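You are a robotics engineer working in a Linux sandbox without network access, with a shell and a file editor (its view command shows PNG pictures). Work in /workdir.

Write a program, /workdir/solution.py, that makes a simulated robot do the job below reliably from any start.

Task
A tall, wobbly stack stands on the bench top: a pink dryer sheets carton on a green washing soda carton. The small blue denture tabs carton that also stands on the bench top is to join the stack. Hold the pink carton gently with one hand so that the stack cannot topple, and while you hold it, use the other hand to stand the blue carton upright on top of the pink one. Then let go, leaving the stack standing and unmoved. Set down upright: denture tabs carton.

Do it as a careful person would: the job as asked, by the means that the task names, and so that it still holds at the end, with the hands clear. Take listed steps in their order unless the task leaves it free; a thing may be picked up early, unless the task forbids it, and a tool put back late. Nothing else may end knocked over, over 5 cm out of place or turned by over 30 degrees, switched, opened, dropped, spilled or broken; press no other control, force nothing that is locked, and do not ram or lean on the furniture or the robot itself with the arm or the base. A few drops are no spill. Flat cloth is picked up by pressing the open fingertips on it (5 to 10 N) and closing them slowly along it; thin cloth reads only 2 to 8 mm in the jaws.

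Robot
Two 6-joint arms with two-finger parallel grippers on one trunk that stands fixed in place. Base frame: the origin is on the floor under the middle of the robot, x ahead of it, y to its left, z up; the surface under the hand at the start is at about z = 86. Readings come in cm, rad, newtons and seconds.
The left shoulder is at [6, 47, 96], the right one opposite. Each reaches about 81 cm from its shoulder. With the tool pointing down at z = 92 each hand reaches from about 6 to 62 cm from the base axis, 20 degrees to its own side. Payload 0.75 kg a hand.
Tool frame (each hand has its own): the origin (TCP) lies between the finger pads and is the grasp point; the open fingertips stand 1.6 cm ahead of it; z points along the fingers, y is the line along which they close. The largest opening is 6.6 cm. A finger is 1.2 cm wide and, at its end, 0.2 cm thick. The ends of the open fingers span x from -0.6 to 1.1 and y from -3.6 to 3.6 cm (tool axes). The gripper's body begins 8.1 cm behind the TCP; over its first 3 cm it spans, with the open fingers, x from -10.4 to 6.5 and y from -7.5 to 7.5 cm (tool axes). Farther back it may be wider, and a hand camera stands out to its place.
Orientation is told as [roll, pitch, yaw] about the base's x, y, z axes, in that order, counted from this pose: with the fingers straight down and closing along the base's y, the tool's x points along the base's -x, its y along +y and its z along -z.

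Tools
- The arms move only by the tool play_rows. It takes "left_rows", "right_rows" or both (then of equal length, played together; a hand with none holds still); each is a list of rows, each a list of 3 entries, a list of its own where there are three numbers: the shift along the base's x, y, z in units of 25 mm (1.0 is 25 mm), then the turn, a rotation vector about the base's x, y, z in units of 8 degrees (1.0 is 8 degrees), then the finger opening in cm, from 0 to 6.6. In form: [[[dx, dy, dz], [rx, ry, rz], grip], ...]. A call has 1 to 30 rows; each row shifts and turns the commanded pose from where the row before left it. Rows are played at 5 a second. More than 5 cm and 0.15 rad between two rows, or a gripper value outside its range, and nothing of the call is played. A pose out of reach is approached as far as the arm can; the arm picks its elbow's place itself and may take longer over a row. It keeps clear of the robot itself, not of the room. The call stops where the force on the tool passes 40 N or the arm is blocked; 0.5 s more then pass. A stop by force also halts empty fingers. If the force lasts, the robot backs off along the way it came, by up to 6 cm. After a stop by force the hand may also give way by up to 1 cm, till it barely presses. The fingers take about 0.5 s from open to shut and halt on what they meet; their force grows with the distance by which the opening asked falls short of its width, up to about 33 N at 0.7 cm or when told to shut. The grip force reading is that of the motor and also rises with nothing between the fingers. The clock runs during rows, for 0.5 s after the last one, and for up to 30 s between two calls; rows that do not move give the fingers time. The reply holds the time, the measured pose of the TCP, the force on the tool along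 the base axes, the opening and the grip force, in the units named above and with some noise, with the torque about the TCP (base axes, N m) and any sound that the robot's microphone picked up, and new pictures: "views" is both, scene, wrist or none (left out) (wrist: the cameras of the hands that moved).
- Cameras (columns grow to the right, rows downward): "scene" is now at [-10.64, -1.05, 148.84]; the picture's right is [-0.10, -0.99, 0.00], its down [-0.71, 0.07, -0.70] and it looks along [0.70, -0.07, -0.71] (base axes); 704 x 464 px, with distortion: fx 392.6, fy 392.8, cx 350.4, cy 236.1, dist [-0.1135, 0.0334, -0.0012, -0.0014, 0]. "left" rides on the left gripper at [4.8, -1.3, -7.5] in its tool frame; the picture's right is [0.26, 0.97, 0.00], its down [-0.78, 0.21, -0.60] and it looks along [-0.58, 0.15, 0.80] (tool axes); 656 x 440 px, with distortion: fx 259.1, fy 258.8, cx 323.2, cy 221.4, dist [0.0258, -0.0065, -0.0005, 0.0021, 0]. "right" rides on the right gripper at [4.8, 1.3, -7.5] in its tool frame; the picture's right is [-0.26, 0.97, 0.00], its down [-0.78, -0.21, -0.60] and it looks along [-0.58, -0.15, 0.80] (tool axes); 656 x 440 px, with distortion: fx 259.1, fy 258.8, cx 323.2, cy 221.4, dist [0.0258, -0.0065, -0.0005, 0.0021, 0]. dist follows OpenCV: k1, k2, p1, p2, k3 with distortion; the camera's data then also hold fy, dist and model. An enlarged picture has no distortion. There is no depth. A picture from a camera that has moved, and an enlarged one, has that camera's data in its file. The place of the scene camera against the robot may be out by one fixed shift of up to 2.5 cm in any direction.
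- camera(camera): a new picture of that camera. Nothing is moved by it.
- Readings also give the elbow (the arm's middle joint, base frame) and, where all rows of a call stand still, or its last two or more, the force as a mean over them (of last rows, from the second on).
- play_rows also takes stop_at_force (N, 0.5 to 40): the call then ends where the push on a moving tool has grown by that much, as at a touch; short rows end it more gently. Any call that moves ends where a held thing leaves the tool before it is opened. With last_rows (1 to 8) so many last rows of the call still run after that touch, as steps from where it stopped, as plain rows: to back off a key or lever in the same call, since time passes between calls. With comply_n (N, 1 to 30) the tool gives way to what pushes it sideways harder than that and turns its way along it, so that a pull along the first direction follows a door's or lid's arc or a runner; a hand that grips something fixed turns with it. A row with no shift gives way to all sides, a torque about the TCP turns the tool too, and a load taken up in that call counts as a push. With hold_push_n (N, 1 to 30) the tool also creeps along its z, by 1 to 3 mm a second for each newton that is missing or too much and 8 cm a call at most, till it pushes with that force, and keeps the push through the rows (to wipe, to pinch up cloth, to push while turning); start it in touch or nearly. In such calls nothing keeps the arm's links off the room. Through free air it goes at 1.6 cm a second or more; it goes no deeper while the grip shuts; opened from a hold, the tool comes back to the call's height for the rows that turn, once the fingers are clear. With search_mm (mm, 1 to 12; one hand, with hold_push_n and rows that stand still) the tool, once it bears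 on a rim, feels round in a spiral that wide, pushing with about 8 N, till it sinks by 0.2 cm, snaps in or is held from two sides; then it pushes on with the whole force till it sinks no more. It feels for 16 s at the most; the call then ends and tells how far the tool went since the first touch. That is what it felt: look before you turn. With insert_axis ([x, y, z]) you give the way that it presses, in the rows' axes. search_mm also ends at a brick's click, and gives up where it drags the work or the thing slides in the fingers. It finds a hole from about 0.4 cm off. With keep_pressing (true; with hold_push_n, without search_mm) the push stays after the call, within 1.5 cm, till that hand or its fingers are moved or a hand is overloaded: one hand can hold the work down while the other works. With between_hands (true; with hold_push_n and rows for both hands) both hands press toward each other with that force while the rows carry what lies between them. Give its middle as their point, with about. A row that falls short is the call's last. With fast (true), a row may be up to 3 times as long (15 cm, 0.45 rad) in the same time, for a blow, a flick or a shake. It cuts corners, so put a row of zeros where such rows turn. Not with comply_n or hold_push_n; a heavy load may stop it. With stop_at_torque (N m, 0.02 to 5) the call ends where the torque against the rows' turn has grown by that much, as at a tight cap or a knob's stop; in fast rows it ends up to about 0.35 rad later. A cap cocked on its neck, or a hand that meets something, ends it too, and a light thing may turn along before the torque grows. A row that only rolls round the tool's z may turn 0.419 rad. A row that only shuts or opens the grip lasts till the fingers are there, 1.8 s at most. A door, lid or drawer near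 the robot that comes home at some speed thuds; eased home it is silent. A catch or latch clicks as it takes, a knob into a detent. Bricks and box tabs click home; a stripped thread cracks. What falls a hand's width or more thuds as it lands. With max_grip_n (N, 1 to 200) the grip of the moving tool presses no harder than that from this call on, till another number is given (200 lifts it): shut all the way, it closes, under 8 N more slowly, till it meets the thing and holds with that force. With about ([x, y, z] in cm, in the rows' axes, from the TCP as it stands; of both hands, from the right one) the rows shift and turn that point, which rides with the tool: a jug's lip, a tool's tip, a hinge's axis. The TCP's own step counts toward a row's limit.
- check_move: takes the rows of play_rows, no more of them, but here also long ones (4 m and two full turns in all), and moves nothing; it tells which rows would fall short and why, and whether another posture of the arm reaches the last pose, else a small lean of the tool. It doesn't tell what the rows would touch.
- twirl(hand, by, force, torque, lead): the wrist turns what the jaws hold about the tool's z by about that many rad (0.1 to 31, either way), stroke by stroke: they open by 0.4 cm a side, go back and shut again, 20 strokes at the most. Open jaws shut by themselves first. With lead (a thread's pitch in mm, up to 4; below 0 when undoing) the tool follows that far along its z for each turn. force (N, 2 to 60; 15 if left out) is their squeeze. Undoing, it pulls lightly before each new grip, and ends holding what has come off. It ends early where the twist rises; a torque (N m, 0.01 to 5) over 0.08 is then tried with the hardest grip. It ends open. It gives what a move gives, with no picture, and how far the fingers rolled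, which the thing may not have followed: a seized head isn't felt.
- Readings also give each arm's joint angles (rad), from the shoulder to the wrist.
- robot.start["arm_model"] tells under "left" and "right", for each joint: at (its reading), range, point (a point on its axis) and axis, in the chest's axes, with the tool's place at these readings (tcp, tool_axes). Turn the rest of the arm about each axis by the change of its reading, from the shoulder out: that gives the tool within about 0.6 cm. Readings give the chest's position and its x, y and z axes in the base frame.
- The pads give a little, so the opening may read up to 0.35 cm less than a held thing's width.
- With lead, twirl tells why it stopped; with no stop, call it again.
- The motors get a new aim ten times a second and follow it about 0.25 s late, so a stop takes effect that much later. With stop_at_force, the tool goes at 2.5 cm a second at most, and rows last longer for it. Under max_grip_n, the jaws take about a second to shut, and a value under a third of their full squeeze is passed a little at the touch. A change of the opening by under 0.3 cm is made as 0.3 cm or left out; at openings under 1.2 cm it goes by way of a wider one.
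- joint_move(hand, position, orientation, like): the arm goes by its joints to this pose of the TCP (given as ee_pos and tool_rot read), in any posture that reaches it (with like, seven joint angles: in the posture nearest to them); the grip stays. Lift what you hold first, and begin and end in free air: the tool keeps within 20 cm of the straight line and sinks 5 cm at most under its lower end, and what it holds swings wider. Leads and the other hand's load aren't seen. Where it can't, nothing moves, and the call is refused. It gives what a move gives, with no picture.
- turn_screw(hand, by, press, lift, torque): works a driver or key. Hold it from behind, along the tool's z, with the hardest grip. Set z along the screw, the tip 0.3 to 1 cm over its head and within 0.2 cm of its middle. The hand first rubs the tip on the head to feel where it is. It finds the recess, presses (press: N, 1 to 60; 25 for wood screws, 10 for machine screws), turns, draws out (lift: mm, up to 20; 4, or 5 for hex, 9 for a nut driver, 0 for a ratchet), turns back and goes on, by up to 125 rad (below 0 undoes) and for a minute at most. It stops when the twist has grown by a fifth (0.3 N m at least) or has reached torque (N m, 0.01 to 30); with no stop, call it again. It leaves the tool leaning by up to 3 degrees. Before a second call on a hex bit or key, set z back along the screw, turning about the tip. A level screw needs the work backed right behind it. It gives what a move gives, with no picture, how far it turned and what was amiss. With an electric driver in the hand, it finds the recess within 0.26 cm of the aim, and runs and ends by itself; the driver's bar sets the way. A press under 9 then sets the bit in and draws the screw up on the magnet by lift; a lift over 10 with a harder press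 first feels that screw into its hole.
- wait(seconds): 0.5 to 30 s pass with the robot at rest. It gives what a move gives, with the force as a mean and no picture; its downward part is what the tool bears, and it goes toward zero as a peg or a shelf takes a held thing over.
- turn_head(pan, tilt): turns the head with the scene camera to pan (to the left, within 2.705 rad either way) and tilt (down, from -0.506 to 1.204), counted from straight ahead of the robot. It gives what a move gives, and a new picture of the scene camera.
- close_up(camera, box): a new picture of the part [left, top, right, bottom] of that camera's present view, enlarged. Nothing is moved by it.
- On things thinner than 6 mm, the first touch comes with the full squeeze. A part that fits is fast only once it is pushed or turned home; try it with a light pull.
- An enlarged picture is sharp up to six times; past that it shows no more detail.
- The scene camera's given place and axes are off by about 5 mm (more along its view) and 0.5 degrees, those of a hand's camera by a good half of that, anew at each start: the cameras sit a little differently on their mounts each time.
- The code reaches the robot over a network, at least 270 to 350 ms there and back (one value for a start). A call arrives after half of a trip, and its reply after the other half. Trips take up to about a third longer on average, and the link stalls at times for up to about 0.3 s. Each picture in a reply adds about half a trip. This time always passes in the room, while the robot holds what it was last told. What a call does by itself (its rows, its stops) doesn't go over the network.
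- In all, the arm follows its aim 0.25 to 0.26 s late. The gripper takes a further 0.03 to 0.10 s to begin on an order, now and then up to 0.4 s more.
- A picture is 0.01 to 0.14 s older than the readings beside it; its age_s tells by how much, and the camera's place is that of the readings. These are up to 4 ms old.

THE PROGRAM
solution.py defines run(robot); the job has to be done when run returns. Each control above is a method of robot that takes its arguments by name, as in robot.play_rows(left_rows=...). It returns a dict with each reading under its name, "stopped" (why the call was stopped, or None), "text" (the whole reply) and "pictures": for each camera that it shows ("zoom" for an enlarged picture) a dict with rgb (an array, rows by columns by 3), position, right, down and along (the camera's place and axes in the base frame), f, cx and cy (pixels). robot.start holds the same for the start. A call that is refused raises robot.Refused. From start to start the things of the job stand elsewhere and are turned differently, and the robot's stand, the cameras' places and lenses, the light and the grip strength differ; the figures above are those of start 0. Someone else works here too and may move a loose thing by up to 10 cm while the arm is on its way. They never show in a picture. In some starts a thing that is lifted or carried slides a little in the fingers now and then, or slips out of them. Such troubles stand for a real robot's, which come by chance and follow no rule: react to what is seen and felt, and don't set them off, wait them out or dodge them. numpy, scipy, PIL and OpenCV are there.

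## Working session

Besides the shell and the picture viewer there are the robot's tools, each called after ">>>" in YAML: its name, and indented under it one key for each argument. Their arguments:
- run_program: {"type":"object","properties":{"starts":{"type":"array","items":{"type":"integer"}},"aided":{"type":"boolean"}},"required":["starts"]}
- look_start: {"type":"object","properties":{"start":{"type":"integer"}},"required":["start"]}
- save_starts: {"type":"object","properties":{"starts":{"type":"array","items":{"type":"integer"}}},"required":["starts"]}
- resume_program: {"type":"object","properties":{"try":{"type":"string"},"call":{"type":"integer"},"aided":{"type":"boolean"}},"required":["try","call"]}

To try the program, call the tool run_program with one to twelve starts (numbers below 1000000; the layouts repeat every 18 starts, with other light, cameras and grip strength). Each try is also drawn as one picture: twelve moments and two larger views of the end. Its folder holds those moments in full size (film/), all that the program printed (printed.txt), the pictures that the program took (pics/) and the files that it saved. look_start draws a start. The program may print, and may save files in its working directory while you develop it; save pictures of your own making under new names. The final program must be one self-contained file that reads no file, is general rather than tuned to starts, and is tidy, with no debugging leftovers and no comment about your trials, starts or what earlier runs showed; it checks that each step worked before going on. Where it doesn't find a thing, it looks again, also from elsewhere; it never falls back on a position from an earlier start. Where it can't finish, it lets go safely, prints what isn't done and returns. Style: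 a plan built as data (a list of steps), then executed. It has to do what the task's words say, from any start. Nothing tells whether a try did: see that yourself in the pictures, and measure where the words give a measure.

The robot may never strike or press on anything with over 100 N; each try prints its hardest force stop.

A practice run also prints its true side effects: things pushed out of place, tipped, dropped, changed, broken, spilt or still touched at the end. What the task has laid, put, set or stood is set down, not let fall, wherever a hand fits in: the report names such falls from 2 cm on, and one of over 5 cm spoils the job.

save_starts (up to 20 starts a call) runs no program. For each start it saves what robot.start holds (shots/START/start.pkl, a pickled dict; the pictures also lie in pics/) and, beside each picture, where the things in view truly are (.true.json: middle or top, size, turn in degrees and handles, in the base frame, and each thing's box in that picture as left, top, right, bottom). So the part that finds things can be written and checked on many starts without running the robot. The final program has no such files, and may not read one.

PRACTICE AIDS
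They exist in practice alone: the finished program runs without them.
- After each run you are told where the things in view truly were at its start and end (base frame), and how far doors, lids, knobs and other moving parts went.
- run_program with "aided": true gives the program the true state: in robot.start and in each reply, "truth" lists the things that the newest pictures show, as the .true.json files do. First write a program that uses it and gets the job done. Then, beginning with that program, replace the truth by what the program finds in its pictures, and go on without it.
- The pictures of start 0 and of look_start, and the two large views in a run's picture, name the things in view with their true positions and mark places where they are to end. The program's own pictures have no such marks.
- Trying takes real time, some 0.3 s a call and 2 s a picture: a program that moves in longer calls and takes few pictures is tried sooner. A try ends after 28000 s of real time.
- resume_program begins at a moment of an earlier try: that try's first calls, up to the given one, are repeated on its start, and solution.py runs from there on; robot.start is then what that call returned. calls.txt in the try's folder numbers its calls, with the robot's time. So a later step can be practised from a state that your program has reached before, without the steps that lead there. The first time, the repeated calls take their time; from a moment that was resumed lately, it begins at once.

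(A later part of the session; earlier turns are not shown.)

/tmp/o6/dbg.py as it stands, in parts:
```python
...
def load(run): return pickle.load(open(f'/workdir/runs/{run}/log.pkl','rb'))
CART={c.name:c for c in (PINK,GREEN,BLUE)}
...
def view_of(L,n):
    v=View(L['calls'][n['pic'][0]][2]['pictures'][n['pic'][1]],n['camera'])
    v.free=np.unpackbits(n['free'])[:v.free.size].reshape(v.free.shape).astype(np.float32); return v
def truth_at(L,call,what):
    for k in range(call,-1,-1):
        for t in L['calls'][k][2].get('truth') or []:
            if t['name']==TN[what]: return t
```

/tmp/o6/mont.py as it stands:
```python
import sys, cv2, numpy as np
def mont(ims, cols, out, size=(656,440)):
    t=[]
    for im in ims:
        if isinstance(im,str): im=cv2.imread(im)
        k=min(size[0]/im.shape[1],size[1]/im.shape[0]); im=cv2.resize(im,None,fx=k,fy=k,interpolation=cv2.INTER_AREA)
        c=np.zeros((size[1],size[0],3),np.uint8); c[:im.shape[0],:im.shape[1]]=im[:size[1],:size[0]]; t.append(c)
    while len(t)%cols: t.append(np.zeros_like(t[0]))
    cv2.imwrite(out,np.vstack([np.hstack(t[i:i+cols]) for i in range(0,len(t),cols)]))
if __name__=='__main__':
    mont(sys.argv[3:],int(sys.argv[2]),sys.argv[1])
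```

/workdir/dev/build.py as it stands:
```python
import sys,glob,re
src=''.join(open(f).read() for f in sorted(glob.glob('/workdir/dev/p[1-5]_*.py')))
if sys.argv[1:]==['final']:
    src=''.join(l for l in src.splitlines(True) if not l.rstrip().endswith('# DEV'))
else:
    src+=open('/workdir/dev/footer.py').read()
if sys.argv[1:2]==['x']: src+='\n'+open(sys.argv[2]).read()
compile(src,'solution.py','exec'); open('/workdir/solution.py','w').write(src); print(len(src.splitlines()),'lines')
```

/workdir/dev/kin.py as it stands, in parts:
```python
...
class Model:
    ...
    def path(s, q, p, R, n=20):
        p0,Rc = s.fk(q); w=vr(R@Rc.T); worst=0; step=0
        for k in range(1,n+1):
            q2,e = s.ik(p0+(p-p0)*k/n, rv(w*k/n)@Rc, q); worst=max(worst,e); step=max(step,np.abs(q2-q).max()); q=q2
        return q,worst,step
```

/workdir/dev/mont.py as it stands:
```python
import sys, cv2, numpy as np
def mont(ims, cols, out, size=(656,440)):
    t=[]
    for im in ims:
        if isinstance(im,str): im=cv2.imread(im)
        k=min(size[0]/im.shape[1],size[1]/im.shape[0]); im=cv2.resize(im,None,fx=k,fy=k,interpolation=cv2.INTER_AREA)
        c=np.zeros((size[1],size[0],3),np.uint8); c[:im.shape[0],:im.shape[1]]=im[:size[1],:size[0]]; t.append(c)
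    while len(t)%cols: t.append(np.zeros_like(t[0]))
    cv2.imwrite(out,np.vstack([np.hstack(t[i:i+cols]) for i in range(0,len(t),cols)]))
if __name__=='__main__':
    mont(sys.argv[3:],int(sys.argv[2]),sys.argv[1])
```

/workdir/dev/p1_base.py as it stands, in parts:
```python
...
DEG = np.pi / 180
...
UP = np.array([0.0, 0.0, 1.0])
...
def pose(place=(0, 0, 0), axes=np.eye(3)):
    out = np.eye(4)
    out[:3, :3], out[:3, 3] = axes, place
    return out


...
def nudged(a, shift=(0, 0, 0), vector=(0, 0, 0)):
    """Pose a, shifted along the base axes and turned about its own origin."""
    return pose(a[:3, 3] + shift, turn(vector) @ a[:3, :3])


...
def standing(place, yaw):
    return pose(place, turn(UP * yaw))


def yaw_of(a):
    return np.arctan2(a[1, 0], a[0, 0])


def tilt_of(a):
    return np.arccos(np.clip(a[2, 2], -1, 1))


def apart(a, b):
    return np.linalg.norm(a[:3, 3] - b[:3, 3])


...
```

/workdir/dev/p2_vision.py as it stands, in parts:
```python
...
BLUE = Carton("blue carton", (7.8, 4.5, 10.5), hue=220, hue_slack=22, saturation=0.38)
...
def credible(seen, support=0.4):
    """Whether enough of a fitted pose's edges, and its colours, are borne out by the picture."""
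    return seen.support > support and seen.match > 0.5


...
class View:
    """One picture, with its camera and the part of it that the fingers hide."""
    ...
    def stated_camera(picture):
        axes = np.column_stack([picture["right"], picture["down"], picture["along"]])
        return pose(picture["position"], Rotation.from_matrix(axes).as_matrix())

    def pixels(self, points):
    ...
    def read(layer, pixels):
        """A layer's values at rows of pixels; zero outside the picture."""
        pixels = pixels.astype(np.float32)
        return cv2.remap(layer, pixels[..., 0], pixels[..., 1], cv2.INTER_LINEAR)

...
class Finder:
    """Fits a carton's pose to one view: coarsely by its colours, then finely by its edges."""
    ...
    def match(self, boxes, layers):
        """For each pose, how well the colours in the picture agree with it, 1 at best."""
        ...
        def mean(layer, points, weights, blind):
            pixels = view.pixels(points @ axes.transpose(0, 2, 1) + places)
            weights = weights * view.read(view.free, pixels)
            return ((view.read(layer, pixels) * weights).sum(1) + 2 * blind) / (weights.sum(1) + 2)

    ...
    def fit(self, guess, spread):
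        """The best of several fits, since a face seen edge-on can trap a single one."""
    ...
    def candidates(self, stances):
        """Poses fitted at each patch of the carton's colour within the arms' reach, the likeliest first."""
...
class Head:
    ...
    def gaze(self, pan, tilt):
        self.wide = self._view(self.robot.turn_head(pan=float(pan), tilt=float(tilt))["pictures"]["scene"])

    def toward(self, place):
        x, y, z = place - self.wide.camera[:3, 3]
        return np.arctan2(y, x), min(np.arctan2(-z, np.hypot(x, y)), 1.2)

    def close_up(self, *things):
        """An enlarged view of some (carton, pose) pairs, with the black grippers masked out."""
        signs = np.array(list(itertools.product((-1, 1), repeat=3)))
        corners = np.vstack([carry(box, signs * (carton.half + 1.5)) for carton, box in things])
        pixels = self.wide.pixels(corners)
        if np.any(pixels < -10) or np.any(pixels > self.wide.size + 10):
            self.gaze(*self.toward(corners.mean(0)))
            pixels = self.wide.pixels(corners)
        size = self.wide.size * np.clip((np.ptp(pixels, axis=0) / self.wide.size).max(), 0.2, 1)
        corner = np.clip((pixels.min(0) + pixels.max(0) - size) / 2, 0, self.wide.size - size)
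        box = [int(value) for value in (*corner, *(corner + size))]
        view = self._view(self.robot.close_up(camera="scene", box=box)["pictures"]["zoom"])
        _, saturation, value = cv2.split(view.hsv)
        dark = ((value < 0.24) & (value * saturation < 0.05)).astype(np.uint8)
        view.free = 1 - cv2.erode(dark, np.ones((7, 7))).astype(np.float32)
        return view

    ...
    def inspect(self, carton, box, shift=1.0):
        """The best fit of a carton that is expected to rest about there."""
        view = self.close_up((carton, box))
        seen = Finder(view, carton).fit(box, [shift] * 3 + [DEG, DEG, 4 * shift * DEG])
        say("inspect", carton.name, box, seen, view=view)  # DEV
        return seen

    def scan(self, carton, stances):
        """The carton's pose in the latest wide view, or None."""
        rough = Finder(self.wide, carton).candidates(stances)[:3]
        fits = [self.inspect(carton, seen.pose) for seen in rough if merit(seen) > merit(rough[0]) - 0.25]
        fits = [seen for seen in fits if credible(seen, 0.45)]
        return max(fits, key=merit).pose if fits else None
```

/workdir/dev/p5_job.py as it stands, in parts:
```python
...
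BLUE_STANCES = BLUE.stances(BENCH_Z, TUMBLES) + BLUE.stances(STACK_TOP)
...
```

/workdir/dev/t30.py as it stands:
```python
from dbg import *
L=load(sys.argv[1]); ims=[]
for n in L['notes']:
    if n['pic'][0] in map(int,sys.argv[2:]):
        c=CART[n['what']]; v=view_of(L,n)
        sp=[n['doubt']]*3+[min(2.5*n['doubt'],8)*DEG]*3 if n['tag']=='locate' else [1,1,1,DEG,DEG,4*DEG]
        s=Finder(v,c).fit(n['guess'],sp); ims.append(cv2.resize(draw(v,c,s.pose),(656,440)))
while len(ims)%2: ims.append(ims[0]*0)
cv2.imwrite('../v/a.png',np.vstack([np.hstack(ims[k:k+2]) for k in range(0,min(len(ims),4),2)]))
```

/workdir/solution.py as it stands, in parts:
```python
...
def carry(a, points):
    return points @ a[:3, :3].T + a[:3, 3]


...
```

View /workdir/v/a.png

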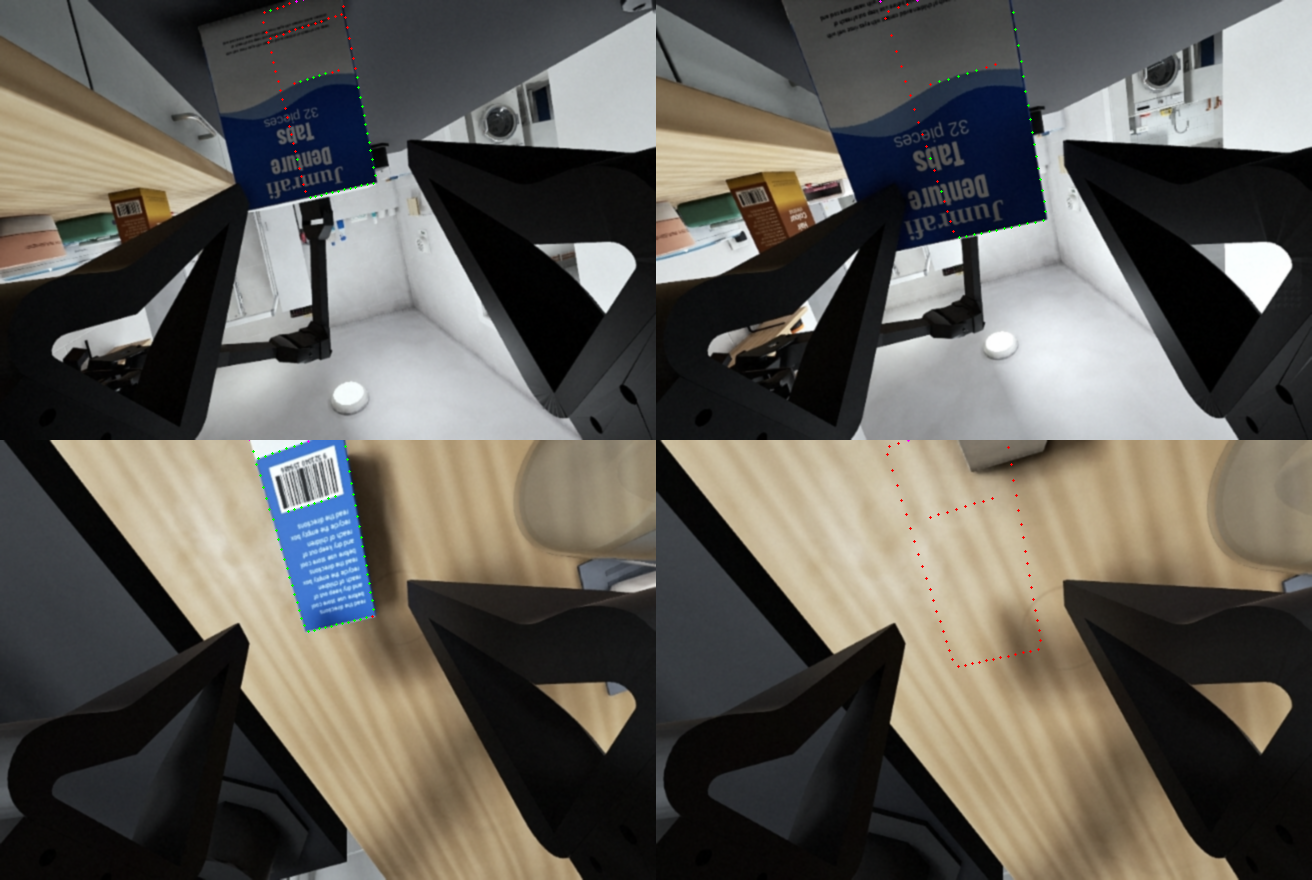

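```bash
cd /workdir/dev; cat dbg.py; python3 t30.py 028_start218 62 63 64 65; grep -n "truth dentu" ../runs/028_start218/log.txt | head -12
```

```text
import sys,pickle,glob,json,time
src=''.join(open(f).read() for f in sorted(glob.glob('/workdir/dev/p[1-5]_*.py')))
exec(compile(src,'sol','exec'))
from mont import mont
def say(*a,**k): pass
np.set_printoptions(precision=2,suppress=True,linewidth=200)
def draw(view,carton,box,im=None):
    im=(view.rgb[:,:,::-1]*255).astype(np.uint8).copy() if im is None else im
    f=Finder(view,carton); pts,inked,edge,out,shown,found=f._edges(box,2)
    u=view.pixels(carry(box,pts)); g=np.abs(((u-edge)*out).sum(1))<1.2
    for a,s,fo,ok in zip(u,shown,found,g):
        cv2.circle(im,tuple(int(round(x)) for x in a),1,(0,255,0) if fo and ok else (0,0,255) if s else (255,0,255),-1)
    return im
def tpose(t): return standing(np.array(t['centre'])+[0,0,0.05*(t['size'][2]==10.5 and t['centre'][2]==91.2)],t['yaw']*DEG)
def hand(r,side): return pose(r[side+'_ee_pos'],Rotation.from_euler('xyz',r[side+'_tool_rot']).as_matrix()@TOOL_DOWN)
def mount_of(st,side): return calibrate_mount(st['pictures'][side],inverse(hand(st,side))@View.stated_camera(st['pictures'][side]))
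class Fake:
    def __init__(s,n): s.start=pickle.load(open(f'/workdir/shots/{n}/start.pkl','rb'))
def layout(s):
    T={t['name']:t for t in json.load(open(f'/workdir/shots/{s}/pics/000_scene.true.json'))['things']}
    return tpose(T['dryer sheets box']),tpose(T['denture tabs box'])
def load(run): return pickle.load(open(f'/workdir/runs/{run}/log.pkl','rb'))
CART={c.name:c for c in (PINK,GREEN,BLUE)}
TN={'pink carton':'dryer sheets box','blue carton':'denture tabs box','green carton':'washing soda box'}
def view_of(L,n):
    v=View(L['calls'][n['pic'][0]][2]['pictures'][n['pic'][1]],n['camera'])
    v.free=np.unpackbits(n['free'])[:v.free.size].reshape(v.free.shape).astype(np.float32); return v
def truth_at(L,call,what):
    for k in range(call,-1,-1):
        for t in L['calls'][k][2].get('truth') or []:
            if t['name']==TN[what]: return t
6:[1]     truth dentu ([44.0, -15.8, 91.2], 88.0, 0)
26:[14]     truth dentu ([43.9, -15.8, 91.3], 88.0, 1)
28:[15]     truth dentu ([43.6, -15.9, 94.8], 88.0, 0)
30:[16]     truth dentu ([38.6, -19.0, 95.5], 75.0, 0)
33:[18]     truth dentu ([38.7, -19.0, 92.3], 75.0, 1)
34:[19]     truth dentu ([38.7, -19.0, 91.3], 75.0, 0)
36:[20]     truth dentu ([38.8, -18.9, 91.3], 75.0, 0)
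37:[22]     truth dentu ([38.8, -18.9, 91.2], 75.0, 0)
68:[46]     truth dentu ([38.9, -18.9, 91.3], 75.0, 0)
70:[47]     truth dentu ([39.0, -18.9, 95.0], 75.0, 0)
73:[48]     truth dentu ([33.9, -23.8, 111.8], 68.0, 3)
74:[49]     truth dentu ([24.1, -24.3, 97.3], 43.0, 37)
```

View /workdir/v/a.png

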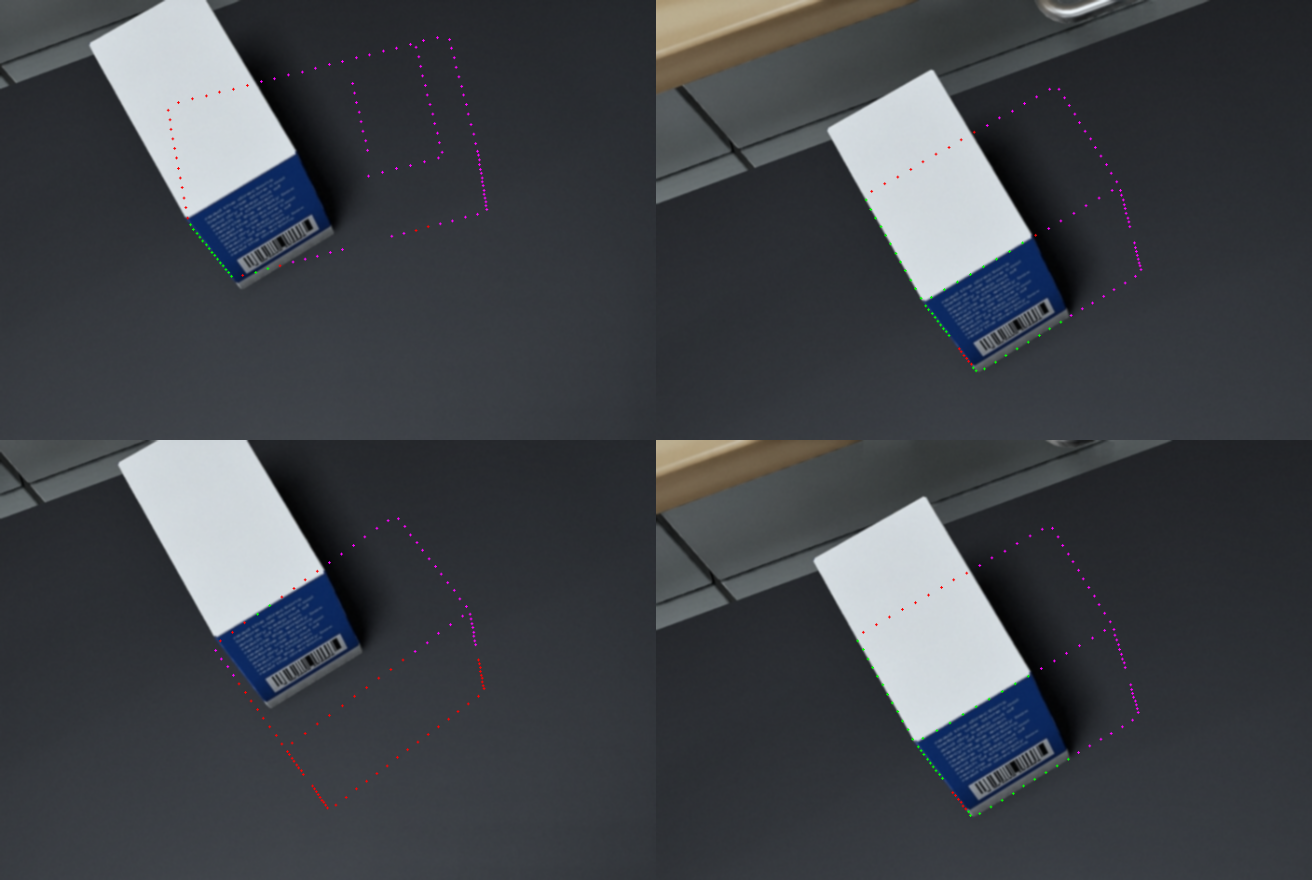

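```bash
cd /workdir/dev; cat > t53.py <<'E'
from dbg import *
L=load('028_start218')
for k in range(55,66): print(k,L['calls'][k][0],{a:b for a,b in L['calls'][k][1].items() if 'rows' not in a})
n=[n for n in L['notes'] if n['pic'][0]==63][0]
pic=L['calls'][63][2]['pictures']['zoom']
lift=n['camera'][2,3]-pic['position'][2]
for k in range(56,62):
    r=L['calls'][k][2]
    if 'scene' in (r.get('pictures') or {}):
        p=r['pictures']['scene']; v=View(p,nudged(View.stated_camera(p),UP*lift))
        f=Finder(v,BLUE)
        t=truth_at(L,k,'blue carton'); T=standing(t['centre'],t['yaw']*DEG)
        s=f.fit(T,(1.5,1.5,1.5,DEG,DEG,15*DEG))
        print(k,'from truth',s.pose[:3,3],round(s.support,2),round(s.match,2),v.pixels(T[:3,3]), 'peak',cv2.GaussianBlur(f.ink,(0,0),10)[tuple(np.clip(v.pixels(T[:3,3]).astype(int)[::-1],0,460))])
        for c in f.candidates(BLUE_STANCES): print('   ',c.pose[:3,3],round(yaw_of(c.pose)/DEG),round(tilt_of(c.pose)/DEG),round(c.support,2),round(c.match,2))
E
python3 t53.py
```

```text
55 play_rows {}
56 turn_head {'pan': -0.1, 'tilt': 0.78}
57 turn_head {'pan': 0.24913816946768885, 'tilt': 1.2}
58 close_up {'camera': 'scene', 'box': [305, 192, 445, 285]}
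59 turn_head {'pan': -0.6, 'tilt': 0.8}
60 turn_head {'pan': 0.45, 'tilt': 0.8}
61 turn_head {'pan': -0.3805640960938945, 'tilt': 1.2}
62 close_up {'camera': 'scene', 'box': [214, 212, 377, 319]}
63 close_up {'camera': 'scene', 'box': [194, 191, 357, 299]}
64 close_up {'camera': 'scene', 'box': [208, 217, 369, 324]}
65 close_up {'camera': 'scene', 'box': [199, 195, 354, 297]}
56 from truth [ 8.82  1.93 89.21] 0.91 0.74 [323.96 433.58] peak 0.019081717
    [ 6.3   3.26 91.41] 100 0 0.55 0.66
57 from truth [ 9.18  1.91 89.02] 0.63 0.74 [391.68 233.62] peak 0.07493237
    [ 9.1   1.92 89.22] 10 1 0.62 0.75
59 from truth [ 9.27  2.28 88.04] 0.36 0.39 [226.14 459.3 ] peak 2.7234993e-05
60 from truth [ 9.09  1.54 88.91] 0.73 0.69 [433.61 437.44] peak 0.029724117
    [ 3.55 -1.7  90.03] -93 91 0.73 0.58
    [ 6.91  0.01 91.52] 101 0 0.58 0.56
    [ 2.51 -0.51 91.47] 101 180 0.67 0.51
61 from truth [ 9.06  2.08 89.17] 0.83 0.78 [273.8  242.94] peak 0.06983722
    [ 9.02  2.07 89.29] 11 1 0.82 0.78
```

```bash
cd /workdir/dev; cat > t54.py <<'E'
from dbg import *
import os
from multiprocessing import Pool
def one(run):
    try: L=load(run)
    except Exception as e: return []
    txt=open(f'/workdir/runs/{run}/log.txt').read().split('\n')
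    # calls at which a find step was active
    import re
    active=set(); cur=None
    for l in txt:
        m=re.match(r'\[(\d+)\] (.*)',l)
        if not m: continue
        if m.group(2).startswith('=='): cur=m.group(2)
        if m.group(2).startswith('inspect') and cur and 'find' in cur: active.add(int(m.group(1))-1)
    out=[]
    for n in L['notes']:
        if n['tag']=='inspect' and n['call'] in active:
            c=CART[n['what']]; v=view_of(L,n); sp=[1,1,1,DEG,DEG,4*DEG]
            a=Finder(v,c).fit(n['guess'],sp); v.free[:]=1; b=Finder(v,c).fit(n['guess'],sp)
            out.append((run,n['call'],n['what'],round(a.support,2),round(a.match,2),round(b.support,2),round(b.match,2),round(apart(a.pose,b.pose),2),credible(a,.45),credible(b,.45),a.pose[:3,3].round()))
    return out
runs=[os.path.basename(os.path.dirname(p)) for p in sorted(glob.glob('/workdir/runs/02*/log.pkl'))+sorted(glob.glob('/workdir/runs/01[5-9]*/log.pkl'))]
print(len(runs))
with Pool(os.cpu_count()) as p: R=sum(p.map(one,runs),[])
print(len(R))
for r in R:
    if r[8]!=r[9] or (r[8] and (abs(r[3]-r[5])>0.1 or r[7]>0.3)): print(r)
E
nproc; time python3 t54.py
```

```text
2
41
199
('028_start218', 63, 'blue carton', np.float64(0.67), np.float64(0.73), np.float64(0.38), np.float64(0.48), np.float64(0.0), np.True_, np.False_, array([ 7., -0., 91.]))
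('018_start46', 35, 'blue carton', np.float64(0.55), np.float64(0.89), np.float64(0.41), np.float64(0.85), np.float64(0.13), np.True_, np.False_, array([18., -8., 86.]))
('018_start46', 36, 'blue carton', np.float64(0.55), np.float64(0.88), np.float64(0.43), np.float64(0.85), np.float64(0.08), np.True_, np.False_, array([18., -8., 86.]))
real	1m36.067s
user	2m45.871s
sys	0m9.584s
```

```bash
cd /workdir/dev; mkdir -p old7; cp p*.py old7/; python3 - <<'E'
s=open('p2_vision.py').read()
old=s[s.index('    def close_up(self, *things):'):s.index('        size = self.wide.size * np.clip')]
new='''    def frame(self, *things):
        """Turn, if need be, till some (carton, pose) pairs are wholly in view; gives the pixels of their corners."""
        signs = np.array(list(itertools.product((-1, 1), repeat=3)))
        corners = np.vstack([carry(box, signs * (carton.half + 1.5)) for carton, box in things])
        pixels = self.wide.pixels(corners)
        if np.any(pixels < -10) or np.any(pixels > self.wide.size + 10):
            self.gaze(*self.toward(corners.mean(0)))
        return self.wide.pixels(corners)

    def close_up(self, *things):
        """An enlarged view of some (carton, pose) pairs, with the black grippers masked out."""
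        pixels = self.frame(*things)
'''
s=s.replace(old,new)
old=s[s.index('    def scan(self, carton, stances):'):s.index('        fits = [self.inspect(carton, seen.pose)')]
new='''    def scan(self, carton, stances):
        """The carton's pose in the latest wide view, or None. One that the view's border cuts is looked at anew."""
        first = self.wide
        rough = Finder(first, carton).candidates(stances)[:3]
        if rough:
            self.frame((carton, rough[0].pose))
        if self.wide is not first:
            rough = Finder(self.wide, carton).candidates(stances)[:3]
'''
s=s.replace(old,new)
open('p2_vision.py','w').write(s)
E
python3 build.py final; awk 'length>120' ../solution.py; grep -n "say(\|DEV" ../solution.py; python3 -m pyflakes ../solution.py 2>&1 | head; cp ../solution.py final_v2.py
python3 - <<'E'
import re
s=open('/workdir/solution.py').read()
names=set(re.findall(r'def (\w+)',s))|set(re.findall(r'^\s*([A-Z_][A-Z_0-9, ]+) = ',s,re.M) and sum([[x.strip() for x in m.split(',')] for m in re.findall(r'^\s*([A-Z_][A-Z_0-9, ]+) = ',s,re.M)],[]))
for n in sorted(names):
    if len(re.findall(r'\b'+n+r'\b',s))<2: print('unused',n)
E
```

```text
1448 lines
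python3.13: No module named pyflakes
```

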